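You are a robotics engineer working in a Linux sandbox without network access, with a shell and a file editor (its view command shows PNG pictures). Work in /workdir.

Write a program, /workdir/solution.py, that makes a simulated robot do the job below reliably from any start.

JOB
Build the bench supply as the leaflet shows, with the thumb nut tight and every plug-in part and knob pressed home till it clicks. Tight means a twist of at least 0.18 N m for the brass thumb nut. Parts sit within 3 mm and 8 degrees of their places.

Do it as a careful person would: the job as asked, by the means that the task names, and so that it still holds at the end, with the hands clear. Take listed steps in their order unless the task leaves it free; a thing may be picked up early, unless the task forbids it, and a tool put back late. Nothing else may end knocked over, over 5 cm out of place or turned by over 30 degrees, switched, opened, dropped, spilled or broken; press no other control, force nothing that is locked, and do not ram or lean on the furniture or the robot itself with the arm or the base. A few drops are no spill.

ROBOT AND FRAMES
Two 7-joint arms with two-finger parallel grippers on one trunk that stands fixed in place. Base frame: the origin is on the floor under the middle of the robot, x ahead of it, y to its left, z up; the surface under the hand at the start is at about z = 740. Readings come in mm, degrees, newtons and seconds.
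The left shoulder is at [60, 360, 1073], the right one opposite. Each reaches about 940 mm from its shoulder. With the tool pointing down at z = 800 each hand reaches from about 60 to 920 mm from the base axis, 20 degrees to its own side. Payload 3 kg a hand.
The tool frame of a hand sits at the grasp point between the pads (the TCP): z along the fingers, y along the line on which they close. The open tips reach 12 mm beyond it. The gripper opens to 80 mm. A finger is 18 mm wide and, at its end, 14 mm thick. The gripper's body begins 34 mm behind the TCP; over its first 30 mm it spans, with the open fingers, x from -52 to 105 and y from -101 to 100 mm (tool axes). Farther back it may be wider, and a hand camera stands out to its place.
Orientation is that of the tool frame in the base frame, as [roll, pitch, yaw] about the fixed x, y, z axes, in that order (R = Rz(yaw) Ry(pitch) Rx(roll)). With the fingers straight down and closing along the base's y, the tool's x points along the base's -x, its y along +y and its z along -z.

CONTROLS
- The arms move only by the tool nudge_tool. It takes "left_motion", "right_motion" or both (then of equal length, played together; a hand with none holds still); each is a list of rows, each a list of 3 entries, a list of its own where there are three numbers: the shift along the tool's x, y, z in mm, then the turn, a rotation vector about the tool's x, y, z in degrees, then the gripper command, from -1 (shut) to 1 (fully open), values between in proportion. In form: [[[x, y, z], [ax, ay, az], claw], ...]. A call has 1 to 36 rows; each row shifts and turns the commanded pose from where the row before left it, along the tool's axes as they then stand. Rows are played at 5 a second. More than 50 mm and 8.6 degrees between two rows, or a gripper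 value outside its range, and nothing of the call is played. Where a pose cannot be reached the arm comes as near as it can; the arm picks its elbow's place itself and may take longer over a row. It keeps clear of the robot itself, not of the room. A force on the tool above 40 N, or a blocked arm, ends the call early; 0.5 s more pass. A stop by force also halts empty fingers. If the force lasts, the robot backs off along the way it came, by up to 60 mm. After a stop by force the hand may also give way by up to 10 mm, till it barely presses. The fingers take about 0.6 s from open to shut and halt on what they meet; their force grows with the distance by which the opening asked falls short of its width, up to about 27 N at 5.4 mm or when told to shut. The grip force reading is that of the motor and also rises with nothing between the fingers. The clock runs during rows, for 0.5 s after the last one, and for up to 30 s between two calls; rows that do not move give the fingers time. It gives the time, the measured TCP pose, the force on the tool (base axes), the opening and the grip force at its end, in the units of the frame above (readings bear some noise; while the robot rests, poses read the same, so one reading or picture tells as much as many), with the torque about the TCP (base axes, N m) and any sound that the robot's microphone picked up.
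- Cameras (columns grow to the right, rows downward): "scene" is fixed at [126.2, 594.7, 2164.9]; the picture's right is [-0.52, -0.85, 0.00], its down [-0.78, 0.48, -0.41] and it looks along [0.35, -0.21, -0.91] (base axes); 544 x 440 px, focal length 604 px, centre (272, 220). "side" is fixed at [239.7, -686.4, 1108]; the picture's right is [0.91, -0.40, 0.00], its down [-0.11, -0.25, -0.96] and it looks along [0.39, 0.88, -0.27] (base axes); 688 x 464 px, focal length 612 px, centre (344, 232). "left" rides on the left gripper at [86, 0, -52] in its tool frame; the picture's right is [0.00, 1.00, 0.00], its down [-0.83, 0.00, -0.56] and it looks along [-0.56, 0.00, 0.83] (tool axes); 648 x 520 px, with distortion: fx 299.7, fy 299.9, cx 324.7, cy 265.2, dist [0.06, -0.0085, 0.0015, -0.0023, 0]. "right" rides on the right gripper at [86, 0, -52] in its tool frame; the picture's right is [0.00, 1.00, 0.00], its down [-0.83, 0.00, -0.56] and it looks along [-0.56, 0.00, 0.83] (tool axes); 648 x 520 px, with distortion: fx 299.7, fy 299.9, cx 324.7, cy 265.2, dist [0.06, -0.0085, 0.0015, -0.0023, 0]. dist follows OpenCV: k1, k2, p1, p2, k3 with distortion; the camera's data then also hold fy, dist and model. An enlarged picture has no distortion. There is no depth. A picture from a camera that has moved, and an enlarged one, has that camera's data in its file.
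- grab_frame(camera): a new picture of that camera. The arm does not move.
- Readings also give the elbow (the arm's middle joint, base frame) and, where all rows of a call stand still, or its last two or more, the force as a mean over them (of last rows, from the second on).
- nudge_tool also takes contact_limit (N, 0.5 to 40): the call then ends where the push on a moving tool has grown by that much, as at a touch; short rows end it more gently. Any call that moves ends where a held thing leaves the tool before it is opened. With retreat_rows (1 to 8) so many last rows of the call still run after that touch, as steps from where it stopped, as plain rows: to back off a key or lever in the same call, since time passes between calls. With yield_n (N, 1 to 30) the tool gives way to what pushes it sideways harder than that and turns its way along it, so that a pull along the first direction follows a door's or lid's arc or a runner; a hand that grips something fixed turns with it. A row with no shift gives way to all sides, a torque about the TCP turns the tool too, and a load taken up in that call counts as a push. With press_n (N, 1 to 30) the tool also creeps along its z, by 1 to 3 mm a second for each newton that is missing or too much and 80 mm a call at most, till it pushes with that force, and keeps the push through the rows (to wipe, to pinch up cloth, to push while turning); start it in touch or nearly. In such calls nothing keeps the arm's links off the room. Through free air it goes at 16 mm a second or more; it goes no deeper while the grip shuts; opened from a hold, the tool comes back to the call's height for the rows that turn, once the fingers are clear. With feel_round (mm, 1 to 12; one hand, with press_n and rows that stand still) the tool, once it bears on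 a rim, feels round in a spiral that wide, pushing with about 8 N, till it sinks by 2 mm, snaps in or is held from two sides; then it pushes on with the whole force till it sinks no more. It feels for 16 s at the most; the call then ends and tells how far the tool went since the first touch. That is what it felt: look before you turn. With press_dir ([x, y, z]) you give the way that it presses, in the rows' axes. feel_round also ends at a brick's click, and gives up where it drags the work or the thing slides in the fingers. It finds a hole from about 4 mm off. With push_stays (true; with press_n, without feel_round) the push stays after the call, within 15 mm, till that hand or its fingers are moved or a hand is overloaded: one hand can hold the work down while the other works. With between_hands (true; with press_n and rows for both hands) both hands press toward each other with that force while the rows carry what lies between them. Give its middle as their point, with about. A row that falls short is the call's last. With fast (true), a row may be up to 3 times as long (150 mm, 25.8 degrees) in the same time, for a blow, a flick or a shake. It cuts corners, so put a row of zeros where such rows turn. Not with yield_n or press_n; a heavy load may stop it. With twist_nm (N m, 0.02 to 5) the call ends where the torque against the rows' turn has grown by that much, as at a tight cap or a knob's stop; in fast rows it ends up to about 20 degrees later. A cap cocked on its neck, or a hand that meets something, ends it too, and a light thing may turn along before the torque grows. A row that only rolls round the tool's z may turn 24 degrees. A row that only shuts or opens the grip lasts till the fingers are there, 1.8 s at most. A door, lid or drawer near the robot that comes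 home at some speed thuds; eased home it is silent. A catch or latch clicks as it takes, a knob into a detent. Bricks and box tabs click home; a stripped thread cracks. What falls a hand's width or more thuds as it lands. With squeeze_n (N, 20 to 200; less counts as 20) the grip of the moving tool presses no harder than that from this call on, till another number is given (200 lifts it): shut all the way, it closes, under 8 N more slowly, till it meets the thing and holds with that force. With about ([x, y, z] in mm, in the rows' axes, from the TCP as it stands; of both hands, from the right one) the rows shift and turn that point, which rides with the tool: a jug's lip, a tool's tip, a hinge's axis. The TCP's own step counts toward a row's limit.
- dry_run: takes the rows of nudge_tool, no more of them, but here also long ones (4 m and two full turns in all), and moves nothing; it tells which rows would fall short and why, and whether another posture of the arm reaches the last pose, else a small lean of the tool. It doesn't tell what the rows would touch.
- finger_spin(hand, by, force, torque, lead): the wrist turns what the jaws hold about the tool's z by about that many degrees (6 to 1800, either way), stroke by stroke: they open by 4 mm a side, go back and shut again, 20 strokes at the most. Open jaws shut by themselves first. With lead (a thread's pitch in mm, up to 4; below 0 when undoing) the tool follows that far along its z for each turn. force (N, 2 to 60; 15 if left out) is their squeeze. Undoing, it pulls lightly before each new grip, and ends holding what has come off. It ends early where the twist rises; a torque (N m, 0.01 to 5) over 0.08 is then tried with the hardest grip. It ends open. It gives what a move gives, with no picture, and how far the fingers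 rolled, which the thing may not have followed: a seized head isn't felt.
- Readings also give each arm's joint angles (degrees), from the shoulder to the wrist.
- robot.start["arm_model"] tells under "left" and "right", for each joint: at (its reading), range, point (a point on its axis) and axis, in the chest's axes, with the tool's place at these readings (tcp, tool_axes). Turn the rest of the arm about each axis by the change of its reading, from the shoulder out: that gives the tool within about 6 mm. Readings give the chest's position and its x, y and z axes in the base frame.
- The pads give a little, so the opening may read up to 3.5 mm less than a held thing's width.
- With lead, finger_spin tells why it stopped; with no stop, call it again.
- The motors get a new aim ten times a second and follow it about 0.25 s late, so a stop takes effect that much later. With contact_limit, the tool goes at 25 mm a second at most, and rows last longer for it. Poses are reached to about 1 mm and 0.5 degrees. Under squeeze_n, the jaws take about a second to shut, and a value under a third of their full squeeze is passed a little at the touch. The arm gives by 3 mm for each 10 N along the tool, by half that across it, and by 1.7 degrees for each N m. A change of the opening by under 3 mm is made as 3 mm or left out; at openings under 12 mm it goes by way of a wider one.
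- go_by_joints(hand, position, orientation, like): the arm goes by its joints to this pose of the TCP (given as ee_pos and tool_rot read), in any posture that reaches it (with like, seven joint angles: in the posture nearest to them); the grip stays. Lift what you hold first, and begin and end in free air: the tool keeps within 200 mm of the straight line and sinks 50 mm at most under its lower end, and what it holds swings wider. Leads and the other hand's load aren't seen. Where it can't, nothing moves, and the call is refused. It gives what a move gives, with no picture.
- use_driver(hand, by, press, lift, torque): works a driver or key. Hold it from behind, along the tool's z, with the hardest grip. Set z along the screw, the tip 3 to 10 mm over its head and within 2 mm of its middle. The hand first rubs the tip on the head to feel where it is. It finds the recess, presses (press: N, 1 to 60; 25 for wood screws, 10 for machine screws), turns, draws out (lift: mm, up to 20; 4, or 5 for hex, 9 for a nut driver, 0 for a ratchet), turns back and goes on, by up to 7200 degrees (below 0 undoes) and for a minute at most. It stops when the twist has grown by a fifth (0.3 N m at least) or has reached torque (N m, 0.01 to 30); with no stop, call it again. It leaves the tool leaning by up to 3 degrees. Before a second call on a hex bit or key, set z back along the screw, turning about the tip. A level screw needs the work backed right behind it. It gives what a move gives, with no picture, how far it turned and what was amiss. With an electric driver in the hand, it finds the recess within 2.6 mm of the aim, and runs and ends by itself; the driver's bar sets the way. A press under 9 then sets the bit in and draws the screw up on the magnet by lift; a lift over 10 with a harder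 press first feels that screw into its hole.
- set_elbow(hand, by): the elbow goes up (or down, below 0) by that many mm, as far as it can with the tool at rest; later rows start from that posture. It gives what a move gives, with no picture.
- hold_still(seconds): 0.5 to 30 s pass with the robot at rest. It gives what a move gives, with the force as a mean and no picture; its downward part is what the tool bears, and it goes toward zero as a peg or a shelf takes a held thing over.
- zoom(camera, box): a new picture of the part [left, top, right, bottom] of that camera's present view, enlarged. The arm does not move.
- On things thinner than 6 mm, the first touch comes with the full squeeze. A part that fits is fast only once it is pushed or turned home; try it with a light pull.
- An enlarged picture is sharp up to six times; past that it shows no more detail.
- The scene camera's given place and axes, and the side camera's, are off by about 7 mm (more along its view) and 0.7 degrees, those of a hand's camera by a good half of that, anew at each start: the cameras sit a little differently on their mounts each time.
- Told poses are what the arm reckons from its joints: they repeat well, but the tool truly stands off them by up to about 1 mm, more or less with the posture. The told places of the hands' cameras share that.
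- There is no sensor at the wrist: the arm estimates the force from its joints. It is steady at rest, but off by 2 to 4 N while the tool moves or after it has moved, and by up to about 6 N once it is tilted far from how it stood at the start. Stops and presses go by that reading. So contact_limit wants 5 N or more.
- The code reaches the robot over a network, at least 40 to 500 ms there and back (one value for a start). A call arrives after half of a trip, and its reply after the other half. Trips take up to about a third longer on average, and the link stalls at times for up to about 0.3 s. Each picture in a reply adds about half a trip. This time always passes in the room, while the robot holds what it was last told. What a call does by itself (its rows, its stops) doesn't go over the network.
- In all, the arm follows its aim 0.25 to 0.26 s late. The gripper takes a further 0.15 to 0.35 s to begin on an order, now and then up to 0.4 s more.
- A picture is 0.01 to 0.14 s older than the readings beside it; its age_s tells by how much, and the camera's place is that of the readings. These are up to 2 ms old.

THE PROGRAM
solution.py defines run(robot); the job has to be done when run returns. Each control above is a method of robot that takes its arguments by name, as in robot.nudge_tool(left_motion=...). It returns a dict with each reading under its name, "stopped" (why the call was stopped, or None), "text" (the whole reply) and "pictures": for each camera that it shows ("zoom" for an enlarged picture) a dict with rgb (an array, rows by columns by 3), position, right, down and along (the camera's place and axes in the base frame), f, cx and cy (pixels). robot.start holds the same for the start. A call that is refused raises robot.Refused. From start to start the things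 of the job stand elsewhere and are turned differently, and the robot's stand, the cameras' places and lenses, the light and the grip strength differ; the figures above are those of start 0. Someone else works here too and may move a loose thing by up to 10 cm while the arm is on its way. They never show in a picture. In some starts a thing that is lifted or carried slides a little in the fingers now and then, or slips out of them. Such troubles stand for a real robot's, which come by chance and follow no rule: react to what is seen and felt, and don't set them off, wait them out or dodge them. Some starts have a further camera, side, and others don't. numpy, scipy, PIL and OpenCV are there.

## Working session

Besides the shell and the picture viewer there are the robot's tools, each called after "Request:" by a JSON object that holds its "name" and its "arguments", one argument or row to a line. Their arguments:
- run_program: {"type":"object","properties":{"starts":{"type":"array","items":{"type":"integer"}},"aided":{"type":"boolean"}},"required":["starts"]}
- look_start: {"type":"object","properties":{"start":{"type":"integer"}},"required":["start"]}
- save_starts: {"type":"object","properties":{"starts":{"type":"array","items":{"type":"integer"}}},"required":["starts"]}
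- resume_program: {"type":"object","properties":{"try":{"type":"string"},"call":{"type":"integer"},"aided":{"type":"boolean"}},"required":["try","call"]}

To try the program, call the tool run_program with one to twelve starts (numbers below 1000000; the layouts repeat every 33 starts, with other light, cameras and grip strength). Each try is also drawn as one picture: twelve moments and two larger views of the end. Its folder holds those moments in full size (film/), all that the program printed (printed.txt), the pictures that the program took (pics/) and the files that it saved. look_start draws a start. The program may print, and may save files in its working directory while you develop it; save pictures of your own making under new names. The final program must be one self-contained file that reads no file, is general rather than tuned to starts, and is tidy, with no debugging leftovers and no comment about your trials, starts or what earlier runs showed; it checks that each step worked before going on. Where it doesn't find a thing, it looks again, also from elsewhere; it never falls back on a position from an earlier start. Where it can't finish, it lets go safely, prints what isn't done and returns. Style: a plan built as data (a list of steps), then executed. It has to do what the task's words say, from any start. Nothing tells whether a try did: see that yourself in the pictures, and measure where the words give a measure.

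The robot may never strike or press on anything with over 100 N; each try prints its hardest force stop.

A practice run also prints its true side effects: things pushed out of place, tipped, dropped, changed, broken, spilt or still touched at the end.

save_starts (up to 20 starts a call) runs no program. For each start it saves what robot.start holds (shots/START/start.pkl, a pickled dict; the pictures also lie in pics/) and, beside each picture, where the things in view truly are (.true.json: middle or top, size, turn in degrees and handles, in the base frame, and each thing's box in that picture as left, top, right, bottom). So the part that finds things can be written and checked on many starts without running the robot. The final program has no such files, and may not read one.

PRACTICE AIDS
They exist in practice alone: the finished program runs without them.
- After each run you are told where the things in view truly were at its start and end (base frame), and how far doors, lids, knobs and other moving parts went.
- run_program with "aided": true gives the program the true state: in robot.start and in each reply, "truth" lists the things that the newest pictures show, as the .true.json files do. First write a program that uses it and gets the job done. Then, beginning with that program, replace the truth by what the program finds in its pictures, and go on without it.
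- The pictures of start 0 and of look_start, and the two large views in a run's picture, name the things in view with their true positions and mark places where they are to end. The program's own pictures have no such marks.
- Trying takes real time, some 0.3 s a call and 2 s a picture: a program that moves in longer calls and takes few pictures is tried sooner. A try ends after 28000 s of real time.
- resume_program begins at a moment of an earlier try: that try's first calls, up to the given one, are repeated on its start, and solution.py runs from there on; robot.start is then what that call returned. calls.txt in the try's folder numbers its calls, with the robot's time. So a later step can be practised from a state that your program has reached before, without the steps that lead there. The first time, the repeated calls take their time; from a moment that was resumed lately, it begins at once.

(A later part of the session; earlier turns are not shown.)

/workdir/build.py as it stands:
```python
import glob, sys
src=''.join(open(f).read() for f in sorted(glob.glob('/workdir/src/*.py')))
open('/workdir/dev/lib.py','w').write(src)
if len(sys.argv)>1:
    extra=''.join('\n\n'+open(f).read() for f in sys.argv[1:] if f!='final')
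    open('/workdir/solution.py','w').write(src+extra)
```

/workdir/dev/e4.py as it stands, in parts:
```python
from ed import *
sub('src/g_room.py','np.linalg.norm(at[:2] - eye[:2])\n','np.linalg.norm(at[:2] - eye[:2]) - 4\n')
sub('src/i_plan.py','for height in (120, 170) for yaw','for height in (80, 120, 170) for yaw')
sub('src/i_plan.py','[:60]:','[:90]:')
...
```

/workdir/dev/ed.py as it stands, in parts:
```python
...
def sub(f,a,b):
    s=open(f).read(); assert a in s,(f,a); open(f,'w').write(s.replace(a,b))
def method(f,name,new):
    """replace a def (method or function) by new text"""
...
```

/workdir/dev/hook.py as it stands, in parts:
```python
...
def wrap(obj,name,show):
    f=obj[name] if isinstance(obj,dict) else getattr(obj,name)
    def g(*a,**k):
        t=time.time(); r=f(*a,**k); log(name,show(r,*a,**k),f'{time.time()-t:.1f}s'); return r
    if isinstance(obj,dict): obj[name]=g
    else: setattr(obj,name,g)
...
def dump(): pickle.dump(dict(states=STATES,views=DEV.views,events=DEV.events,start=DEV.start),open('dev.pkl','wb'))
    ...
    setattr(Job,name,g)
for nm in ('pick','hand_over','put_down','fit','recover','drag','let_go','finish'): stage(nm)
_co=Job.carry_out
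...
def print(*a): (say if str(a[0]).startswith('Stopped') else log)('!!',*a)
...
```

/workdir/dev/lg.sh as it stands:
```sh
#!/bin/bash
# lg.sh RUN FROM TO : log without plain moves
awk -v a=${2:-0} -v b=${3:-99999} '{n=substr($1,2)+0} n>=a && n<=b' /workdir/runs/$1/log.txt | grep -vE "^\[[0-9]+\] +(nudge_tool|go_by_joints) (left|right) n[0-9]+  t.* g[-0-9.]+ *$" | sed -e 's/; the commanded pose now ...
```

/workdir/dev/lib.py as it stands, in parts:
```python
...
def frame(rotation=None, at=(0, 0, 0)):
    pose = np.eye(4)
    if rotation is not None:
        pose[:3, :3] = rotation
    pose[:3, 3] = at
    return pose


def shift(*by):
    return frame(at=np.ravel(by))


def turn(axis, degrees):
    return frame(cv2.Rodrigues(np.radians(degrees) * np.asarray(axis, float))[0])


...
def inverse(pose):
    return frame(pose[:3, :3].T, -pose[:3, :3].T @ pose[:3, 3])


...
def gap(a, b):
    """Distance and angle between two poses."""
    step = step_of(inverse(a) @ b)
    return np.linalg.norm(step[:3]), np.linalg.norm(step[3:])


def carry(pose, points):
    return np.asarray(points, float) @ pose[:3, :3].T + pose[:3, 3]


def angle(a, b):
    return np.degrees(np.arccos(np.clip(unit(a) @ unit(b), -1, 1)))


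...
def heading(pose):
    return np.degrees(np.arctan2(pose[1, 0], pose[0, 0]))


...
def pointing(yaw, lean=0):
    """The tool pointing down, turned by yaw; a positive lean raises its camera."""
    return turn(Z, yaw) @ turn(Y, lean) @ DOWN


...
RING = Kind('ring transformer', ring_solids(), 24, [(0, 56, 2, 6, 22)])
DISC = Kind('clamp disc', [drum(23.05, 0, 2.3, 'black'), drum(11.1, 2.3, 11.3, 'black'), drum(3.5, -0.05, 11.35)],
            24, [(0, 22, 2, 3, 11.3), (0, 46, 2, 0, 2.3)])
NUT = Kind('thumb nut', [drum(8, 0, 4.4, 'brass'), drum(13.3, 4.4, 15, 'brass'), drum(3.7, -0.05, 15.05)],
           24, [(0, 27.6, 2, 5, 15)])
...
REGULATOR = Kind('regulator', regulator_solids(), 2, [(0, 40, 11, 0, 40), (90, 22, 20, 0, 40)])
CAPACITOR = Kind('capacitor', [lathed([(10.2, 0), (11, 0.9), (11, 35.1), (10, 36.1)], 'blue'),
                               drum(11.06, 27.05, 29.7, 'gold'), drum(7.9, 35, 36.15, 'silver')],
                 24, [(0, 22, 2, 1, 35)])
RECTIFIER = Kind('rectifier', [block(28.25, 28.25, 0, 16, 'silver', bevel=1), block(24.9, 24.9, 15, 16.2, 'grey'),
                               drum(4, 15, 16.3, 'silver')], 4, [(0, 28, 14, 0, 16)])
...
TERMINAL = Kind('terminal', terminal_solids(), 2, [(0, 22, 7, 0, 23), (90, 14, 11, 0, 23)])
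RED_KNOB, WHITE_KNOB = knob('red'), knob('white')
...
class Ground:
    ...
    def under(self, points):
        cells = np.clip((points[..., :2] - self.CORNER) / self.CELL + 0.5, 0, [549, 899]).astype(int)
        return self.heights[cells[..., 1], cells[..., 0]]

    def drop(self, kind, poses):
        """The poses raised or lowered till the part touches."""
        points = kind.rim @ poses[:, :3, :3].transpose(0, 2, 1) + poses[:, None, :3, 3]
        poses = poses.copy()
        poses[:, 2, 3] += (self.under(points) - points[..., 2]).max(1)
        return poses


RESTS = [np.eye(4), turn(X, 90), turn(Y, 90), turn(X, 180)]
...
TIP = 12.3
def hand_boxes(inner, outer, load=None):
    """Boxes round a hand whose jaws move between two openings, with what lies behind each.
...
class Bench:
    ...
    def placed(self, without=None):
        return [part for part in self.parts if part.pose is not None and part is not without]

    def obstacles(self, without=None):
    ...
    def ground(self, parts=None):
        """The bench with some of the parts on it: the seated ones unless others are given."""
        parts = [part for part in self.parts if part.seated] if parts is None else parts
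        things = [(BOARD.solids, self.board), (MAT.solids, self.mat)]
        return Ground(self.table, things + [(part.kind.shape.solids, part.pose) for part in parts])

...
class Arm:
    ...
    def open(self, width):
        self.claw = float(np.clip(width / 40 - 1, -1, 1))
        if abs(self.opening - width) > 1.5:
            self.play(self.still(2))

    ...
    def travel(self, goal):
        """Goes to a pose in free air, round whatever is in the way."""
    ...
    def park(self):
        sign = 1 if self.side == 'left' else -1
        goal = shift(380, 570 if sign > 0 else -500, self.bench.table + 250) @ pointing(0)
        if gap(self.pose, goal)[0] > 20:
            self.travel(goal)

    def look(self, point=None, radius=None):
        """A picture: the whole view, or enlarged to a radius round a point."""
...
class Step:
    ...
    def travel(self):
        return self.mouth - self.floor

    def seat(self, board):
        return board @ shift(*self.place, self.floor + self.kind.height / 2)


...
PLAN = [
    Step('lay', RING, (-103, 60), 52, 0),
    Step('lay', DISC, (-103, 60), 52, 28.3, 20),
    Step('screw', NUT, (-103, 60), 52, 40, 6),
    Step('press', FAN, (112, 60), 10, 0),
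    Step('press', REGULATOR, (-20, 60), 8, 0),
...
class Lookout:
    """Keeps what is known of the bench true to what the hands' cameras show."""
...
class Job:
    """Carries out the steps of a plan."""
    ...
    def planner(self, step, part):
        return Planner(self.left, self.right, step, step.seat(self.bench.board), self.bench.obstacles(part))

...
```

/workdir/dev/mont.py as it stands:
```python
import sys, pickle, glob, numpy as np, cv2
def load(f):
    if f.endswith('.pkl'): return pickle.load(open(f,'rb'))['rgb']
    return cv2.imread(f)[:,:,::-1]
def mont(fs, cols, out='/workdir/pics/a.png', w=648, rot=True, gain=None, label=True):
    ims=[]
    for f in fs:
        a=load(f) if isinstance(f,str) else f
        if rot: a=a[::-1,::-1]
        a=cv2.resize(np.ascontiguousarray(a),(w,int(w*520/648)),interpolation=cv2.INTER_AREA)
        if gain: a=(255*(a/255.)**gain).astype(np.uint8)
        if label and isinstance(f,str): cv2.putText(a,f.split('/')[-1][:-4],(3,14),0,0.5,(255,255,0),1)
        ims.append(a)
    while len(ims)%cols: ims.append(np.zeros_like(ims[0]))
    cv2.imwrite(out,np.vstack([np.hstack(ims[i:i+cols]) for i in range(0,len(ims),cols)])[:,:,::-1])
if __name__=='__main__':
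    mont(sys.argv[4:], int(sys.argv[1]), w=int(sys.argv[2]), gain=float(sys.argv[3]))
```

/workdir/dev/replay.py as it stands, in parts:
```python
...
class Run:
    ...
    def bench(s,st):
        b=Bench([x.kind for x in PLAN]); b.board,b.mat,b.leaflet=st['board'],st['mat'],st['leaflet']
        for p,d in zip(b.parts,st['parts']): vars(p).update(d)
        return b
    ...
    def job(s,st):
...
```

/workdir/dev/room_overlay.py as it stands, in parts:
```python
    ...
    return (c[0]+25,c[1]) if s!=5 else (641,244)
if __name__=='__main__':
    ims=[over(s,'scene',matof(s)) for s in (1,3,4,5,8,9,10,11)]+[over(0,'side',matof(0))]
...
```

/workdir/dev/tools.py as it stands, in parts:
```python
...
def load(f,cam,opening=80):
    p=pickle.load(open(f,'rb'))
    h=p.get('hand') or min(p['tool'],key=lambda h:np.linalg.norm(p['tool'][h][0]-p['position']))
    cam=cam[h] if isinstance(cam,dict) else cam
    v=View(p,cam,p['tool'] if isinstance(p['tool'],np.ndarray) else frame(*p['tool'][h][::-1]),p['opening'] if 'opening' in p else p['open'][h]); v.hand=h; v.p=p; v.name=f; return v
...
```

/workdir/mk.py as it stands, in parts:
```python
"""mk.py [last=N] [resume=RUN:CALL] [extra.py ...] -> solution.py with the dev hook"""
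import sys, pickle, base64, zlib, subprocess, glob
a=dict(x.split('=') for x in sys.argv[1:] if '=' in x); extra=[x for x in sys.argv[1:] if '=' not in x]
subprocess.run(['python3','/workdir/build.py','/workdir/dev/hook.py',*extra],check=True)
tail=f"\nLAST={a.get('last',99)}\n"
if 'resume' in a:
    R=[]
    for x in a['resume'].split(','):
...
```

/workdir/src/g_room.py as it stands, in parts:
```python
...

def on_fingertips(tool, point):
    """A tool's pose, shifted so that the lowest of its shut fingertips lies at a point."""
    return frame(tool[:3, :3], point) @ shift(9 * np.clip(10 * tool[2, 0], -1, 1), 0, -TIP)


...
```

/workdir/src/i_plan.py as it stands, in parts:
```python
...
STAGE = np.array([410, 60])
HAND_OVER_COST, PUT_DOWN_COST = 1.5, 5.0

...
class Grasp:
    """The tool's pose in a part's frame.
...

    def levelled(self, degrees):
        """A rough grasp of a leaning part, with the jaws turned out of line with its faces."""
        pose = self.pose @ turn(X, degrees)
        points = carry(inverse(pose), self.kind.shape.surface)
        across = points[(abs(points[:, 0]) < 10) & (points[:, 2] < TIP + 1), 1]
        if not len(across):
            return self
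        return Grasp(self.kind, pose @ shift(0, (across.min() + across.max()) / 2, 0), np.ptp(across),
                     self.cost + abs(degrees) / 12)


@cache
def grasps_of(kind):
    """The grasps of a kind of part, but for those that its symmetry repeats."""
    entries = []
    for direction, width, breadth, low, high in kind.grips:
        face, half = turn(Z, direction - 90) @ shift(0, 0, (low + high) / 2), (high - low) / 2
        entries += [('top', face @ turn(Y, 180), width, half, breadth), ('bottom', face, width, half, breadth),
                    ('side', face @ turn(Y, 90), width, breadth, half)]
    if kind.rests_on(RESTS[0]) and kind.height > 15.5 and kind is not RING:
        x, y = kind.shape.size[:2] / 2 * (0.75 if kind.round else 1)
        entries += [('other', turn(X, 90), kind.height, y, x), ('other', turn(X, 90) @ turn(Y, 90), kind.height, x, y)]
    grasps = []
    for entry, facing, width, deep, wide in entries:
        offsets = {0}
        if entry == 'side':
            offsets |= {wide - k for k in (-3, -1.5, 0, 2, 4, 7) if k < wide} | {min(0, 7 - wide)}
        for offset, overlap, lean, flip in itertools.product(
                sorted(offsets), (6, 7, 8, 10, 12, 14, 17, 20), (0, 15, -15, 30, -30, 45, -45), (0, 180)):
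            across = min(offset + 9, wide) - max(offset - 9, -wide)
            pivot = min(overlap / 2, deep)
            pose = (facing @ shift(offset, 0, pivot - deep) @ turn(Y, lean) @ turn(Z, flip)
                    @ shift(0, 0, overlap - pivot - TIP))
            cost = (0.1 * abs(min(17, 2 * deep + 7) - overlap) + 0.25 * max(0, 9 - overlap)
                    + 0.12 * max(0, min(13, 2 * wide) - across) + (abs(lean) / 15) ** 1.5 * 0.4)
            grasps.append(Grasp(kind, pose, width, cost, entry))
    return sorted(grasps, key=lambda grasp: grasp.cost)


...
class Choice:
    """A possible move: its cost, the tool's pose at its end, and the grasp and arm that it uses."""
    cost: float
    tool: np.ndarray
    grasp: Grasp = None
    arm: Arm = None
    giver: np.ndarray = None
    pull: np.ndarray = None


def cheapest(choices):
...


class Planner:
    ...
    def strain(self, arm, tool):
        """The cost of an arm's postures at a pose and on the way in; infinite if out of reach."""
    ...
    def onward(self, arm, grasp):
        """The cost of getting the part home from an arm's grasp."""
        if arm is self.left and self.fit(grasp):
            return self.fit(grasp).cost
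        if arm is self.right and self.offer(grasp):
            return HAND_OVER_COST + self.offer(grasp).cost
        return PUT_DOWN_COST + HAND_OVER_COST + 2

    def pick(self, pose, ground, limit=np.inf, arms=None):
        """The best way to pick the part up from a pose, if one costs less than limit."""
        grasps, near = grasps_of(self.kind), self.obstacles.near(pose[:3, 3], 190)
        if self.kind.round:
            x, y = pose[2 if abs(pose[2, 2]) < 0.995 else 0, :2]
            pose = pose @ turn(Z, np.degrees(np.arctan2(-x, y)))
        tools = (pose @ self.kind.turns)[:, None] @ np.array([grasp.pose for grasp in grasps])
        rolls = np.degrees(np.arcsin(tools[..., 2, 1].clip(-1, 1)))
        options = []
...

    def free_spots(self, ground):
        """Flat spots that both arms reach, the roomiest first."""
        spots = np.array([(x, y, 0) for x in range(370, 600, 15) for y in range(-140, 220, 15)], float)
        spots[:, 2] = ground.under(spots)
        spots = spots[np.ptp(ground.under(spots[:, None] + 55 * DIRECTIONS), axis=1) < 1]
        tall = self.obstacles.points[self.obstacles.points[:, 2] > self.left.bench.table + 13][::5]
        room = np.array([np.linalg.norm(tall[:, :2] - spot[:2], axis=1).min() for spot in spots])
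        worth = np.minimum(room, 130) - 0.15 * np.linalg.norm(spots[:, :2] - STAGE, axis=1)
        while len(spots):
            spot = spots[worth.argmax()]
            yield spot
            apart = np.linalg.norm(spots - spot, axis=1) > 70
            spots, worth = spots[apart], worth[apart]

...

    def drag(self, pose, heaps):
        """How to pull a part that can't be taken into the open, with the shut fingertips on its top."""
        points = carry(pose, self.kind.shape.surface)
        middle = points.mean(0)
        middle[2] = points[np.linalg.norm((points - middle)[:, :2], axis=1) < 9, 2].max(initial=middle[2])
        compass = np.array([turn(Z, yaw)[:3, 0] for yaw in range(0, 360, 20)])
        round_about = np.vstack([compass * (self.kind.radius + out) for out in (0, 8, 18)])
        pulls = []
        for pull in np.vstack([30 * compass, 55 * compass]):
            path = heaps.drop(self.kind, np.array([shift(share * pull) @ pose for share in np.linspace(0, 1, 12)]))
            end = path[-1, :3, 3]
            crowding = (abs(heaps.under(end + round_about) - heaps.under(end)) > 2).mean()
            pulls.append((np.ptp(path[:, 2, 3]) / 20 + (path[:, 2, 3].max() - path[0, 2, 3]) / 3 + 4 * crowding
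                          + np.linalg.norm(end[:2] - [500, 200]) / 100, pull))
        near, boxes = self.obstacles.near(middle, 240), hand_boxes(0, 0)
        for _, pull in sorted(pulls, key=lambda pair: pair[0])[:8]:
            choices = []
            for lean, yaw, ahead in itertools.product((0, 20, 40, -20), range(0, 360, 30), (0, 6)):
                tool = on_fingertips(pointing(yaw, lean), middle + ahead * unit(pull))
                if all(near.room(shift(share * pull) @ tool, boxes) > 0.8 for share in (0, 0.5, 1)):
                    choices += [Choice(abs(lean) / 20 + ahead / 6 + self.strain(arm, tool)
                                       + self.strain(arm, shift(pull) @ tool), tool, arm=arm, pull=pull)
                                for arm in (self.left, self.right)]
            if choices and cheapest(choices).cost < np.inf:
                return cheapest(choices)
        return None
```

```bash
cd /workdir; cat dev/ed.py; python3 - <<'E'
import sys; sys.path.insert(0,'dev')
from ed import *
f='src/i_plan.py'
s=open(f).read()
a=s.index('\n    def levelled'); b=s.index('\n\n@cache\ndef grasps_of')
s=s[:a]+s[b:]
a=s.index('    def pick(self'); b=s.index('    def free_spots')
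s=s[:a]+'''    def cost_of_taking(self, arm, grasp, tool, ground, near):
        """What a grasp of a loose part costs for want of room and reach; infinite if it can't be done."""
        tips = carry(tool, [(x, y * (grasp.width / 2 + out), TIP) for x in (-9, 9) for y in (-1, 1) for out in (1, 16)])
        if (tips[:, 2] - ground.under(tips)).min() < 1.2 or not grasp.possible:
            return np.inf
        room = near.room(tool, grasp.boxes, 4)
        if room < 1.2:
            return np.inf
        return 0.2 * (4 - room) + self.strain(arm, tool) + 0.3 * (gap(arm.pose, tool)[1] > 10)

    def pick(self, pose, ground, limit=np.inf):
        """The best way to take the part squarely from a pose, if one costs less than limit."""
        grasps, near = grasps_of(self.kind), self.obstacles.near(pose[:3, 3], 190)
        if self.kind.round:
            x, y = pose[2 if abs(pose[2, 2]) < 0.995 else 0, :2]
            pose = pose @ turn(Z, np.degrees(np.arctan2(-x, y)))
        tools = (pose @ self.kind.turns)[:, None] @ np.array([grasp.pose for grasp in grasps])
        options, best = [], None
        for way, number in zip(*np.nonzero((tools[..., 2, 2] < -0.55) & (abs(tools[..., 2, 1]) < 0.5))):
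            grasp, tool = grasps[number], tools[way, number]
            cost = grasp.cost + 1.5 * (1 + tool[2, 2])
            options += [(cost + DETOUR_COST * (grasp.entry != 'top'), cost, self.left, grasp, tool),
                        (cost + (HAND_OVER_COST if grasp.entry in ('side', 'bottom') else DETOUR_COST),
                         cost, self.right, grasp, tool)]
        for bound, cost, arm, grasp, tool in sorted(options, key=lambda option: option[0]):
            if bound >= limit:
                break
            cost += self.cost_of_taking(arm, grasp, tool, ground, near)
            if cost < limit and cost + self.onward(arm, grasp) < limit:
                limit = cost + self.onward(arm, grasp)
                best = Choice(limit, tool, grasp, arm)
        return best

    def snatch(self, pose, ground):
        """The best way to lift the part out of a tight place, with the jaws askew to it if need be."""
        kind, near, options, best = self.kind, self.obstacles.near(pose[:3, 3], 190), [], None
        for yaw, lean, roll in itertools.product(range(0, 360, 10), (0, 15, -15, 30, -30, 42), (0, 12, -12)):
            facing = frame((pointing(yaw, lean) @ turn(X, roll))[:3, :3], pose[:3, 3])
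            points = carry(inverse(facing) @ pose, kind.shape.surface)
            along = abs(facing[:3, 1] @ pose[:3, :3])
            askew = np.degrees(np.arccos(min(1, max(along[2], np.hypot(*along[:2])) if kind.round else along.max())))
            for offset in (0, 0.3 * kind.radius, -0.3 * kind.radius):
                _, y, z = points[abs(points[:, 0] - offset) < 10.5].T
                widest = max(z[y > y.max() - 0.7].min(), z[y < y.min() + 0.7].min())
                for overlap in (14, 10, 7):
                    tool = facing @ shift(offset, (y.max() + y.min()) / 2, widest + overlap - TIP)
                    cost = askew / 15 + abs(lean) / 30 + abs(roll) / 20 + abs(offset) / 8 + (14 - overlap) / 5
                    options.append((cost, tool, Grasp(kind, inverse(pose) @ tool, np.ptp(y), entry='askew')))
        for cost, tool, grasp in sorted(options, key=lambda option: option[0]):
            if best and cost >= best.cost:
                break
            for arm in (self.left, self.right):
                total = cost + self.cost_of_taking(arm, grasp, tool, ground, near)
                best = cheapest([best, Choice(total, tool, grasp, arm)]) if total < np.inf else best
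        return best

'''+s[b:]
a=s.index('\n    def drag(self')
s=s[:a]
s=s.replace('HAND_OVER_COST, PUT_DOWN_COST = 1.5, 5.0','HAND_OVER_COST, PUT_DOWN_COST, DETOUR_COST = 1.5, 5.0, 8.5').replace('PUT_DOWN_COST + HAND_OVER_COST + 2','DETOUR_COST').replace("    pull: np.ndarray = None\n","")
open(f,'w').write(s)
E
python3 build.py; cat > dev/s1.py <<'E'
from replay import *
def ch(c): return 'NONE' if not c else f'{c.arm.side} {c.grasp.entry} w{c.grasp.width:.0f} lean{angle(c.tool[:3,2],-Z):.0f} c{c.cost:.1f} yaw {heading(c.tool):.0f} g{c.grasp.pose[:3,3]}'
for name,n in (('016_start2',943),('016_start11',389),('016_start11',397),('016_start11',413),('016_start9',761),('016_start9',750),('017_start5',518),('016_start11',140)):
    r=Run(name+'/'); n=min((k for k in r.states if k>=n),default=None); st=r.states[n]; j=r.job(st); step=PLAN[st['step']]
    for part in [p for p in j.bench.placed() if p.kind is step.kind and not p.seated]:
        P=j.planner(step,part); g=j.bench.ground(); t=time.time(); c=P.pick(part.pose,g); t1=time.time()
        if not c: s=P.snatch(part.pose,g); print(name,n,part.kind.name,part.pose[:3,3],f'pick {t1-t:.1f}s ->',ch(s),f'{time.time()-t1:.1f}s')
E
cd dev; python3 s1.py
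```

```text
import os,re; os.chdir('/workdir')
def sub(f,a,b):
    s=open(f).read(); assert a in s,(f,a); open(f,'w').write(s.replace(a,b))
def method(f,name,new):
    """replace a def (method or function) by new text"""
    s=open(f).read(); m=re.search(r'^( *)def '+name+r'\(',s,re.M); ind=m.group(1)
    e=re.search(r'^\n*(?= {0,%d}\S)'%len(ind),s[s.index('\n',m.end())+1:],re.M)
    rest=s[s.index('\n',m.end())+1:]
    lines=rest.split('\n'); k=0
    while k<len(lines) and (not lines[k].strip() or len(lines[k])-len(lines[k].lstrip())>len(ind)): k+=1
    while k and not lines[k-1].strip(): k-=1
    open(f,'w').write(s[:m.start()]+new.strip('\n')+'\n'+'\n'.join(lines[k:]))
016_start2 943 terminal [731.58 222.12 760.07] pick 0.9s -> left askew w28 lean15 c3.5 yaw 180 g[-0.77  9.88  2.73] 0.8s
016_start11 389 capacitor [743.02 382.21 763.76] pick 1.9s -> left askew w41 lean15 c3.8 yaw -160 g[-5.22  4.92  0.79] 2.3s
016_start11 397 capacitor [756.39 357.38 763.52] pick 18.5s -> left askew w34 lean15 c5.0 yaw 170 g[-5.49  1.19 -4.92] 9.2s
016_start11 413 capacitor [758.04 353.43 763.79] pick 19.8s -> NONE 12.0s
016_start9 761 relay [891.34 -98.97 749.56] pick 1.8s -> right askew w43 lean30 c6.7 yaw 20 g[-9.4   4.34 -3.17] 3.2s
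016_start9 750 relay [ 886.   -127.98  749.33] pick 1.4s -> right askew w42 lean30 c4.9 yaw 10 g[-8.11  4.23 -2.03] 3.0s
017_start5 521 red fuse [840.82 470.41 743.66] pick 0.1s -> NONE 0.5s
016_start11 140 fan [855.59  20.32 734.74] pick 0.1s -> NONE 0.5s
```

```bash
cd /workdir; rm -f pics/a.png; W=170 dev/lg.sh 016_start11 130 160 | grep -vE "go_by_joints| (left|right) n"; ls runs/017_start5/o05[12]* runs/016_start11/o01[34]*
```

```text
[131] part fan 0.55/1.00 at [839.9 -5.5 750.2] moved [1.6 0.7] err[-0.1 -0.5 1.2] tilt 90.0/90
[131] settled [840. -5.4 750.1] err[-0. -0.4 1.1] tilt 90.1/90
[131] plan pick NONE 0.3s
[131] == drag fan real 635s
[131] drag right [15. 26. 0.] lean40 0.3s
[138] == pick fan real 642s
[138] plan pick NONE 0.0s
[140] plan pick NONE 0.0s
[140] == drag fan real 645s
[140] drag None 0.9s
[144] find 1/1 0s: fan 1.08 [869. -65. 748.] t89
[144] !! fan: there is no way to take it
[144] == recover fan real 650s
[146] == pick fan real 652s
[146] plan pick right other w64 lean30 c12.9 at [865.7 -67.2 758.4] g[-10.2 -3.6 0. ] 0.4s
[151] part fan 0.71/1.00 at [867.9 -65.6 750.3] moved [2.4 0.8] err[-0.1 -0.6 1.3] tilt 90.0/90
[151] settled [868.1 -65.6 750.2] err[ 0.1 -0.6 1.2] tilt 90.0/90
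[151] plan pick right other w64 lean30 c12.4 at [864.9 -67.4 760.4] g[-10.2 -3.6 0. ] 0.4s
[154] part fan 0.59/1.00 at [868.1 -65.8 749.8] moved [0.4 1.1] err[ 0.1 -0.8 0.8] tilt 89.5/90
[154] part fan 0.69/1.00 at [868.1 -65.6 750.2] moved [0.4 1.1] err[ 0.1 -0.6 1.2] tilt 89.9/90
[154] settled [868.1 -65.6 750.2] err[ 0.1 -0.6 1.2] tilt 90.0/90
[154] plan pick right other w64 lean30 c12.1 at [864.9 -67.4 760.4] g[-10.2 -3.6 0. ] 0.4s
[160] held fan 0.55/0.97 moved [ 0. 0. 0.2 -0.4 0.4 -0.3] err[ 0.9 0.5 -1.1] tilt 89.5/90 0.1s
[160] == put_down fan real 668s
[160] put_down right other w64 lean29 c2.6 at [370. -83. 761.4] g[-10.6 -3. -0. ] 1.2s
runs/016_start11/o0131_part_fan0.jpg
runs/016_start11/o0144_find0.jpg
runs/016_start11/o0144_find1.jpg
runs/017_start5/o0515_home_relay0.jpg
runs/017_start5/o0517_part_redfuse0.jpg
runs/017_start5/o0521_find0.jpg
runs/017_start5/o0521_find1.jpg
runs/017_start5/o0525_part_redfuse0.jpg
runs/017_start5/o0529_find0.jpg
runs/017_start5/o0529_find1.jpg
```

```bash
cd /workdir; python3 dev/mont.py 2 560 1 runs/017_start5/o0521_find0.jpg runs/017_start5/o0517_part_redfuse0.jpg runs/016_start11/o0131_part_fan0.jpg runs/016_start11/o0144_find0.jpg
```

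```text
(no output)
```

View /workdir/pics/a.png

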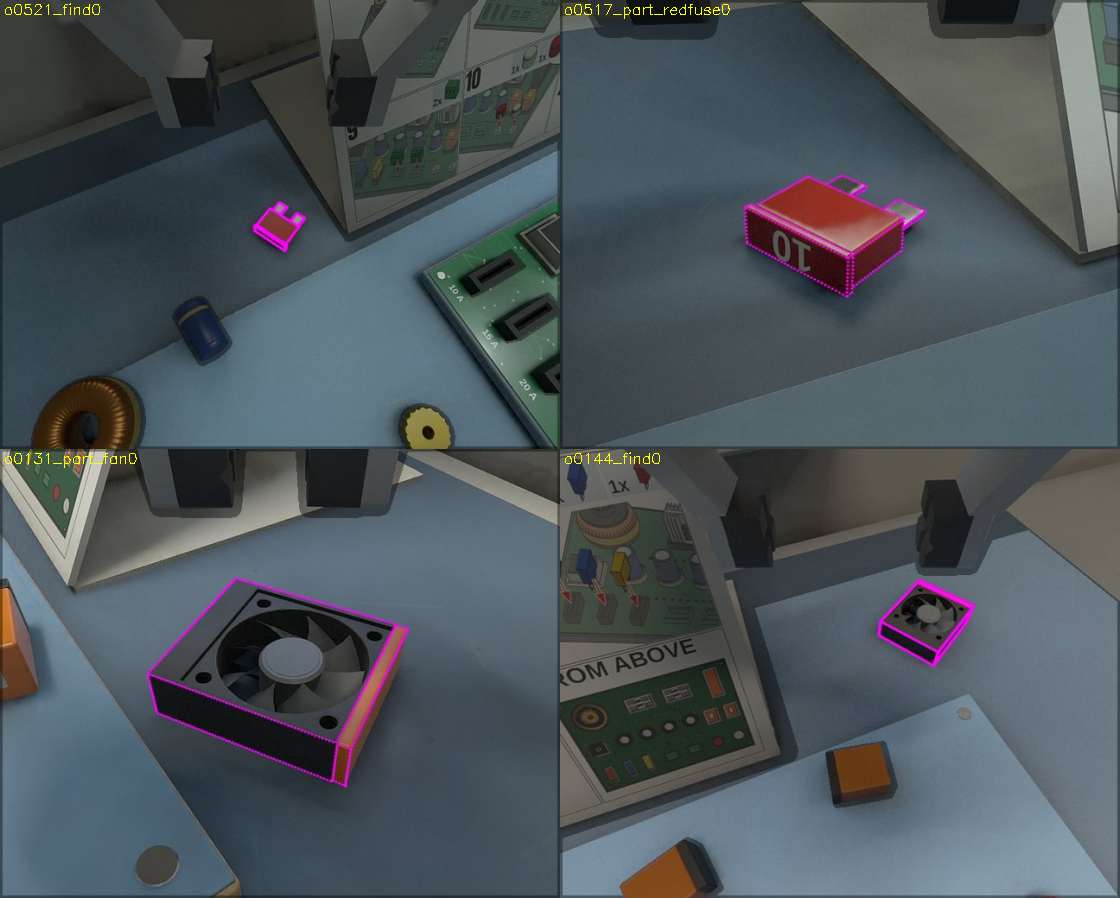

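```bash
cd /workdir; python3 - <<'E'
import sys; sys.path.insert(0,'dev')
from ed import *
f='src/i_plan.py'
method(f,'snatch','''
    def snatch(self, pose, ground):
        """The best way to lift the part out of a tight place, with the jaws askew to it if need be."""
        kind, near, options, best = self.kind, self.obstacles.near(pose[:3, 3], 190), [], None
        heights = carry(pose, kind.shape.surface)[:, 2]
        low_enough = heights < (pose[2, 3] + 2 if kind.round else heights.max() - 4)
        for yaw, lean, roll in itertools.product(range(0, 360, 10), (0, 12, -12, 24, -20, 36, 46), (0, 12, -12)):
            facing = frame((pointing(yaw, lean) @ turn(X, roll))[:3, :3], pose[:3, 3])
            x, y, z = carry(inverse(facing) @ pose, kind.shape.surface).T
            along = abs(facing[:3, 1] @ pose[:3, :3])
            askew = np.degrees(np.arccos(min(1, max(along[2], np.hypot(*along[:2])) if kind.round else along.max())))
            for offset in (0, 0.25, -0.25, 0.5, -0.5):
                between = abs(x - offset * kind.radius) < 10
                tool = facing @ shift(offset * kind.radius, (y[between].max() + y[between].min()) / 2, -TIP)
                tips = fingertips(tool, np.ptp(y[between]))
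                deepest = min((tips[:, 2] - ground.under(tips) - 1.5).min() / -tool[2, 2], z.min() + 24)
                for depth in (deepest, deepest - 5):
                    held, firm = between & (z < depth), between & (z < depth - 1.5) & low_enough
                    if firm.any() and np.ptp(y[firm]) > max(np.ptp(y[held]) - 4, 0.8 * kind.shape.size.min()):
                        middle = (y[held].max() + y[held].min()) / 2
                        grasp = inverse(pose) @ facing @ shift(offset * kind.radius, middle, depth - TIP)
                        cost = askew / 15 + abs(lean) / 30 + abs(roll) / 20 + 4 * abs(offset) + (deepest - depth) / 8
                        options.append(Grasp(kind, grasp, np.ptp(y[held]), cost, 'askew'))
        for grasp in sorted(options, key=lambda grasp: grasp.cost):
            if best and grasp.cost >= best.cost:
                break
            for arm in (self.left, self.right):
                cost = grasp.cost + self.cost_of_taking(arm, grasp, pose @ grasp.pose, ground, near)
                best = cheapest([best, Choice(cost, pose @ grasp.pose, grasp, arm)]) if cost < np.inf else best
        return best
''')
sub(f,'''        tips = carry(tool, [(x, y * (grasp.width / 2 + out), TIP) for x in (-9, 9) for y in (-1, 1) for out in (1, 16)])
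''','''        tips = fingertips(tool, grasp.width)
''')
sub('src/g_room.py','def on_fingertips','''def fingertips(tool, width):
    """The corners of the fingers' ends as they close on something of a given width."""
    return carry(tool, [(x, y * (width / 2 + out), TIP) for x in (-9, 9) for y in (-1, 1) for out in (1, 16)])


def on_fingertips''')
E
python3 build.py; cd dev; sed -i "s/('016_start11',140)/('016_start11',131)/" s1.py; python3 s1.py; cat > s2.py <<'E'
from replay import *
for i in range(12):
    r=Run(f'014_start{i}/'); st=r.states[min(r.states)]; b=r.bench(st); out=[]
    for p in b.placed():
        q=p.pose[:3,3]; d=min(np.hypot(q[0]-60,abs(q[1])-360),2000); foot=carry(b.leaflet,[0,0,-149]); l=(q-foot)
        if d>760 or (l[0]>-60 and abs(l[1])<290): out.append(f'{p.kind.name[:8]} d{d:.0f} ({l[0]:.0f},{abs(l[1])-212:.0f})')
    print(i,'; '.join(out))
E
python3 s2.py
```

```text
016_start2 943 terminal [731.58 222.12 760.07] pick 0.7s -> left askew w24 lean12 c2.5 yaw -170 g[-0.46 12.73  7.46] 0.8s
016_start11 389 capacitor [743.02 382.21 763.76] pick 1.7s -> left askew w32 lean12 c2.9 yaw 160 g[-7.71  5.31  1.82] 4.4s
016_start11 397 capacitor [756.39 357.38 763.52] pick 16.8s -> left askew w37 lean12 c3.4 yaw 170 g[-3.82  2.76  0.81] 16.0s
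016_start11 413 capacitor [758.04 353.43 763.79] pick 18.0s -> left askew w31 lean12 c3.8 yaw 160 g[-1.15  4.28 -4.55] 20.6s
016_start9 761 relay [891.34 -98.97 749.56] pick 1.7s -> right askew w42 lean36 c5.8 yaw 20 g[-10.73   6.23  -4.57] 8.1s
016_start9 750 relay [ 886.   -127.98  749.33] pick 1.3s -> right askew w36 lean38 c3.9 yaw -10 g[-13.05   9.33  -2.12] 5.8s
017_start5 521 red fuse [840.82 470.41 743.66] pick 0.1s -> NONE 2.9s
016_start11 131 fan [839.99  -5.38 750.14] pick 0.8s -> right askew w65 lean24 c5.0 yaw 20 g[-11.88 -28.83  -1.38] 2.0s
0 relay d819 (6,74); terminal d810 (17,127)
1 ring tra d776 (-80,266); rectifie d1017 (165,-13); yellow f d886 (47,244); terminal d769 (-54,-137); terminal d833 (13,119)
2 clamp di d789 (32,103); capacito d812 (20,226)
3 ring tra d801 (-28,180); clamp di d721 (-52,11)
4 clamp di d808 (52,67); capacito d787 (8,179); capacito d796 (29,135); relay d801 (4,58)
5 relay d797 (-33,10); red fuse d788 (34,41); blue fus d780 (-50,281)
6 blue fus d756 (8,28)
7 ring tra d785 (-9,215); regulato d894 (155,-15); rectifie d957 (162,-14); terminal d785 (-23,50)
8 clamp di d815 (25,186)
9 ring tra d817 (-25,229); rectifie d960 (126,78); relay d838 (7,105); yellow f d764 (-46,66)
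10 thumb nu d799 (19,114); regulato d805 (3,107)
11 fan d858 (28,90); rectifie d853 (21,84); capacito d810 (-26,208); relay d772 (-48,37)
```

```bash
cd /workdir/dev; cat > s3.py <<'E'
from replay import *
import sys
seed=int(sys.argv[1]); N=int(sys.argv[2]); rnd=np.random.default_rng(seed)
runs=[Run(f'016_start{i}/') for i in (0,2,5,7,9,11)]
def scene(rnd):
    r=runs[rnd.integers(6)]; st=r.states[min(r.states)]; j=r.job(st); b=j.bench; i=rnd.integers(20); step=PLAN[i]; k=step.kind
    for p in b.parts: p.pose=None
    for p,s in zip(b.parts[:i],PLAN): p.pose,p.seated=s.seat(b.board),True
    g=b.ground(); foot=carry(b.leaflet,[0,0,-149])
    while 1:
        mode=rnd.integers(3)
        if mode==0: q=[foot[0]+rnd.uniform(-110,0),foot[1]+rnd.uniform(-240,240)]
        elif mode==1: q=[foot[0]+rnd.uniform(-60,50),foot[1]+rnd.choice([-1,1])*rnd.uniform(212,310)]
        else: q=b.board[:2,3]+rnd.uniform(-190,190,2)
        rest=RESTS[0] if k in (RING,DISC,NUT,RECTIFIER,RED_KNOB,WHITE_KNOB) else RESTS[1] if k in (CAPACITOR,REGULATOR,TERMINAL) else RESTS[2]
        pose=g.drop(k,np.array([shift(*q,0)@turn(Z,rnd.uniform(0,360))@rest]))[0]; pts=carry(pose,k.shape.surface); u=g.under(pts)
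        l=pts-foot
        if u.max()>b.table+13 or np.ptp(u)>1 or np.hypot(q[0]-60,abs(q[1])-360)>860: continue
        if ((l[:,0]>-12)&(abs(l[:,1])<220)).any(): continue
        return j,step,b.parts[i],pose,g,foot,mode
if __name__=='__main__':
  for n in range(N):
    j,step,part,pose,g,foot,mode=scene(np.random.default_rng([seed,n])); P=j.planner(step,part); t=time.time(); c=P.pick(pose,g); how='pick'
    if not c: c=P.snatch(pose,g); how='snatch' if c else 'NONE'
    q=pose[:3,3]; l=q-foot; bb=carry(inverse(j.bench.board),q)
    print(how,seed,n,mode,step.kind.name.replace(' ','_'),f'c{c.cost if c else 0:.1f} d{np.hypot(q[0]-60,abs(q[1])-360):.0f} leaf({l[0]:.0f},{abs(l[1])-212:.0f}) board({bb[0]:.0f},{bb[1]:.0f}) {time.time()-t:.0f}s',flush=True)
E
(OMP_NUM_THREADS=1 timeout 560 python3 s3.py 1 150 > /tmp/s3_1.txt 2>&1 &  OMP_NUM_THREADS=1 timeout 560 python3 s3.py 2 150 > /tmp/s3_2.txt 2>&1; wait); cat /tmp/s3_?.txt | awk '{c[$4" "$1]++} END{for(k in c)print k,c[k]}' | sort; grep -h NONE /tmp/s3_?.txt
```

```text
0 NONE 7
0 pick 47
0 snatch 24
1 NONE 8
1 pick 82
1 snatch 29
2 NONE 2
2 pick 50
2 snatch 12
NONE 1 5 1 capacitor c0.0 d844 leaf(36,38) board(-217,238) 13s
NONE 1 28 2 red_fuse c0.0 d687 leaf(-48,-102) board(-94,130) 5s
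NONE 1 29 0 red_knob c0.0 d715 leaf(-70,-115) board(108,124) 21s
NONE 1 30 0 yellow_fuse c0.0 d678 leaf(-58,-51) board(-129,123) 4s
NONE 1 49 1 rectifier c0.0 d830 leaf(20,26) board(289,217) 7s
NONE 1 50 1 clamp_disc c0.0 d789 leaf(15,35) board(-196,212) 2s
NONE 1 54 1 fan c0.0 d829 leaf(50,61) board(-222,246) 4s
NONE 1 58 1 terminal c0.0 d804 leaf(47,26) board(-228,240) 5s
NONE 1 74 1 yellow_fuse c0.0 d854 leaf(1,34) board(278,201) 1s
NONE 1 81 2 terminal c0.0 d700 leaf(-35,-95) board(-101,143) 22s
NONE 1 109 0 terminal c0.0 d733 leaf(-36,-170) board(52,158) 29s
NONE 1 110 1 red_fuse c0.0 d838 leaf(25,32) board(295,222) 3s
NONE 2 13 0 terminal c0.0 d805 leaf(-42,-153) board(91,159) 26s
NONE 2 20 0 rectifier c0.0 d714 leaf(-33,-185) board(6,148) 33s
NONE 2 80 0 regulator c0.0 d727 leaf(-46,-111) board(118,132) 9s
NONE 2 91 1 thumb_nut c0.0 d823 leaf(3,22) board(-198,322) 2s
NONE 2 106 0 yellow_fuse c0.0 d790 leaf(-77,-105) board(139,124) 4s
```

```bash
cd /workdir; ls runs | head -12; for r in runs/00[1-6]*; do echo $r $(ls $r | grep -vE "film|calls|printed|solution" | head -30 | tr '\n' ' '); done | cut -c1-400; ls runs/00[1-4]*/pics | head -60 | tr '\n' ' '
```

```text
002_start1
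003_start0
004_start0
005_start0
006_start0
007_start0
007_start1
007_start5
007_start6
008_start0
009_start0
010_start0
runs/002_start1 pics
runs/003_start0 pics
runs/004_start0 hand0.pkl hand1.pkl hand2.pkl hand3.pkl hand4.pkl leaf00.pkl leaf01.pkl leaf02.pkl leaf03.pkl leaf04.pkl leaf05.pkl leaf06.pkl leaf07.pkl leaf08.pkl leaf09.pkl leaf10.pkl pics
runs/005_start0 bfuse0.pkl bfuse1.pkl bfuse2.pkl board00.pkl board01.pkl board02.pkl board03.pkl board04.pkl board05.pkl board06.pkl board07.pkl board08.pkl board09.pkl board10.pkl board11.pkl board12.pkl board13.pkl board14.pkl board15.pkl board16.pkl board17.pkl board18.pkl cap0.pkl cap1.pkl cap2.pkl disc0.pkl disc1.pkl disc2.pkl fan0.pkl fan1.pkl
runs/006_start0 fing0.pkl fing1.pkl fing2.pkl fing3.pkl lA.pkl pics rA.pkl sideA.pkl
runs/002_start1/pics: 000_left.json 000_left.png 000_right.json 000_right.png 000_scene.json 000_scene.png 000_side.json 000_side.png  runs/003_start0/pics: 000_left.json 000_left.png 000_right.json 000_right.png 000_scene.json 000_scene.png 000_side.json 000_side.png 003_left.json 003_left.png 004_zoom.json 004_zoom.png 006_zoom.json 006_zoom.png 007_zoom.json 007_zoom.png 008_zoom.json 008_zoom.png 010_zoom.json 010_zoom.png 011_zoom.json 011_zoom.png  runs/004_start0/pics: 000_left.json 000_left.png 000_right.json 000_right.png 000_scene.json 000_scene.png 000_side.json 000_side.png 003_zoom.json 003_zoom.png 004_zoom.json 004_zoom.png 006_zoom.json 006_zoom.png 007_zoom.json 007_zoom.png 008_zoom.json 008_zoom.png 009_zoom.json 009_zoom.png 010_zoom.json 010_zoom.png 011_zoom.json 011_zoom.png 012_zoom.json 
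```

```bash
cd /workdir; cat > dev/exp_hand.py <<'E'
FINAL=False
def survey(self,*a): raise Done
class Done(Exception): pass
Lookout.survey=survey
def set_up(self):
    try: self.lookout.set_up()
    except Done: pass
    L,R=self.left,self.right; out=[]
    for k,yaw in enumerate((0,90,-90)):
        pose=shift(430,130,880)@turn(X,-45)@pointing(yaw); point=carry(pose,[20*(yaw==0),0,-50])
        R.park(); L.open(40); L.travel(pose)
        cam=pointing(90,-11); cam[:3,3]=point-carry(cam@R.camera.mount,300*Z)
        R.travel(cam); v=R.look(point,125); out.append(dict(rgb=v.rgb,lens=v.lens,cam=v.pose,tool=L.pose,opening=L.opening))
        pickle.dump(out,open('hand.pkl','wb'))
    raise SystemExit
Job.set_up=set_up
E
python3 mk.py dev/exp_hand.py
```

```text
(no output)
```

Request:
{"name": "run_program", "arguments": {
  "starts": [0],
  "aided": true
}}

```text
start 0: the program crashed; ended at 0 s after 0 calls; force stops 0; side effects: none; picture: runs/019_start0/film.png
truly, at the start (base frame, mm): supply chassis middle [616.0, 244.0, 786.0], turned -90.0 degrees; ring transformer middle [762.0, 639.0, 766.0], turned -91.0 degrees; clamp disc middle [507.0, 661.0, 753.0], turned -36.0 degrees; brass thumb nut middle [673.0, 688.0, 747.0], turned -153.0 degrees; finned regulator middle [746.0, 296.0, 763.0], turned 84.0 degrees; finned regulator middle [442.0, -42.0, 751.0], turned -120.0 degrees; fan cassette middle [671.0, -48.0, 761.0], turned 102.0 degrees; square rectifier middle [839.0, 561.0, 748.0], turned 34.0 degrees; blue capacitor middle [577.0, 635.0, 763.0], turned 113.0 degrees; blue capacitor middle [435.0, 622.0, 751.0], turned -53.0 degrees; blue capacitor middle [614.0, 587.0, 763.0], turned 114.0 degrees; blue capacitor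 middle [655.0, 486.0, 763.0], turned -127.0 degrees; orange relay middle [819.0, -51.0, 750.0], turned -4.0 degrees; orange relay middle [793.0, -188.0, 750.0], turned 136.0 degrees; red blade fuse middle [487.0, 514.0, 755.0], turned -180.0 degrees; blue blade fuse middle [472.0, 187.0, 745.0], turned -68.0 degrees
truly, at the end (base frame, mm): supply chassis middle [616.0, 244.0, 786.0], turned -90.0 degrees; ring transformer middle [762.0, 639.0, 766.0], turned -91.0 degrees; clamp disc middle [507.0, 661.0, 753.0], turned -36.0 degrees; brass thumb nut middle [673.0, 688.0, 747.0], turned -153.0 degrees; finned regulator middle [746.0, 296.0, 763.0], turned 84.0 degrees; finned regulator middle [442.0, -42.0, 751.0], turned -120.0 degrees; fan cassette middle [671.0, -48.0, 761.0], turned 102.0 degrees; square rectifier middle [839.0, 561.0, 748.0], turned 34.0 degrees; blue capacitor middle [577.0, 635.0, 763.0], turned 113.0 degrees; blue capacitor middle [435.0, 622.0, 751.0], turned -53.0 degrees; blue capacitor middle [614.0, 587.0, 763.0], turned 114.0 degrees; blue capacitor middle [655.0, 486.0, 763.0], turned -127.0 degrees; orange relay middle [819.0, -51.0, 750.0], turned -4.0 degrees; orange relay middle [793.0, -188.0, 750.0], turned 136.0 degrees; red blade fuse middle [487.0, 514.0, 755.0], turned -180.0 degrees; blue blade fuse middle [472.0, 187.0, 745.0], turned -68.0 degrees
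Traceback (most recent call last):
  File "solution.py", line 2268, in <module>
    wrap(Planner,'drag',lambda r,*a:r and f'{r.arm.side} {r.pull} lean{angle(r.tool[:3,2],-Z):.0f}')
    ~~~~^^^^^^^^^^^^^^^^^^^^^^^^^^^^^^^^^^^^^^^^^^^^^^^^^^^^^^^^^^^^^^^^^^^^^^^^^^^^^^^^^^^^^^^^^^^^
  File "solution.py", line 2239, in wrap
    f=obj[name] if isinstance(obj,dict) else getattr(obj,name)
                                             ~~~~~~~^^^^^^^^^^
AttributeError: type object 'Planner' has no attribute 'drag'
```

```bash
cd /workdir; python3 - <<'E'
import sys; sys.path.insert(0,'dev')
from ed import *
sub('dev/hook.py',"wrap(Planner,'drag',lambda r,*a:r and f'{r.arm.side} {r.pull} lean{angle(r.tool[:3,2],-Z):.0f}')","wrap(Planner,'snatch',lambda r,*a:ch(r))")
sub('dev/hook.py',"'recover','drag',","'recover',")
E
python3 mk.py dev/exp_hand.py; cd /tmp && python3 -c "
import runpy; runpy.run_path('/workdir/solution.py'); print('ok')"
```

```text
ok
```

Request:
{"name": "run_program", "arguments": {
  "starts": [0],
  "aided": true
}}

```text
start 0: the program ran to its end; ended at 96 s after 54 calls; force stops 0; side effects: none; picture: runs/020_start0/film.png
truly, at the start (base frame, mm): supply chassis middle [616.0, 244.0, 786.0], turned -90.0 degrees; ring transformer middle [762.0, 639.0, 766.0], turned -91.0 degrees; clamp disc middle [507.0, 661.0, 753.0], turned -36.0 degrees; brass thumb nut middle [673.0, 688.0, 747.0], turned -153.0 degrees; finned regulator middle [746.0, 296.0, 763.0], turned 84.0 degrees; finned regulator middle [442.0, -42.0, 751.0], turned -120.0 degrees; fan cassette middle [671.0, -48.0, 761.0], turned 102.0 degrees; square rectifier middle [839.0, 561.0, 748.0], turned 34.0 degrees; blue capacitor middle [577.0,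 635.0, 763.0], turned 113.0 degrees; blue capacitor middle [435.0, 622.0, 751.0], turned -53.0 degrees; blue capacitor middle [614.0, 587.0, 763.0], turned 114.0 degrees; blue capacitor middle [655.0, 486.0, 763.0], turned -127.0 degrees; orange relay middle [819.0, -51.0, 750.0], turned -4.0 degrees; orange relay middle [793.0, -188.0, 750.0], turned 136.0 degrees; red blade fuse middle [487.0, 514.0, 755.0], turned -180.0 degrees; blue blade fuse middle [472.0, 187.0, 745.0], turned -68.0 degrees
truly, at the end (base frame, mm): supply chassis middle [616.0, 244.0, 786.0], turned -90.0 degrees; ring transformer middle [762.0, 639.0, 766.0], turned -91.0 degrees; clamp disc middle [507.0, 661.0, 753.0], turned -36.0 degrees; brass thumb nut middle [673.0, 688.0, 747.0], turned -153.0 degrees; finned regulator middle [746.0, 296.0, 763.0], turned 84.0 degrees; finned regulator middle [442.0, -42.0, 751.0], turned -120.0 degrees; fan cassette middle [671.0, -48.0, 761.0], turned 102.0 degrees; square rectifier middle [839.0, 561.0, 748.0], turned 34.0 degrees; blue capacitor middle [577.0, 635.0, 763.0], turned 113.0 degrees; blue capacitor middle [435.0, 622.0, 751.0], turned -53.0 degrees; blue capacitor middle [614.0, 587.0, 763.0], turned 114.0 degrees; blue capacitor middle [655.0, 486.0, 763.0], turned -127.0 degrees; orange relay middle [819.0, -51.0, 750.0], turned -4.0 degrees; orange relay middle [793.0, -188.0, 750.0], turned 136.0 degrees; red blade fuse middle [487.0, 514.0, 755.0], turned -180.0 degrees; blue blade fuse middle [472.0, 187.0, 745.0], turned -68.0 degrees
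[54] real 55s, 19 pictures
```

```bash
cd /workdir/dev; rm -f ../pics/a.png; cat > h9.py <<'E'
from tools import *
D=pickle.load(open('../runs/020_start0/hand.pkl','rb')); ims=[]
for d in D:
    cam=inverse(d['tool'])@d['cam']; L=d['lens']; im=(255*(d['rgb']/255.)**.7).astype(np.uint8); s=1.3; im=cv2.resize(im,None,fx=s,fy=s,interpolation=cv2.INTER_CUBIC)
    def pr(P):
        q=carry(inverse(cam),P); return (q[:,:2]/q[:,2:]*L[0,0]+L[:2,2]+.5)*s-.5
    m,h=hand_boxes(0,d['opening'])
    for mm,hh in list(zip(m,h))[:3]:
        C=mm+hh*np.array(list(itertools.product((-1,1),repeat=3))); C[:,2]=C[:,2].clip(-130,99); u=pr(C)
        for a in range(8):
            for b in (1,2,4):
                if not a&b: cv2.line(im,tuple(np.int32(u[a])),tuple(np.int32(u[a|b])),(255,0,255),1,cv2.LINE_AA)
    k=int(abs(cam[:2,3]).argmin())
    for a in range(-120,121,10):
        for z in range(-120,21,10):
            P=np.zeros((1,3)); P[0,k]=a; P[0,2]=z; cv2.circle(im,tuple(np.int32(pr(P)[0])),2 if a%50==0 or z%50==0 else 1,(255,255,0) if a and z else (255,0,0),-1)
    print(cam[:3,3]); ims.append(im[::-1,::-1])
cv2.imwrite('../pics/a.png',np.hstack(ims[:2])[:,:,::-1])
E
python3 h9.py
```

```text
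[  20.11 -299.45  -51.04]
[300.43  -0.1  -49.65]
[-299.63   -1.01  -48.65]
```

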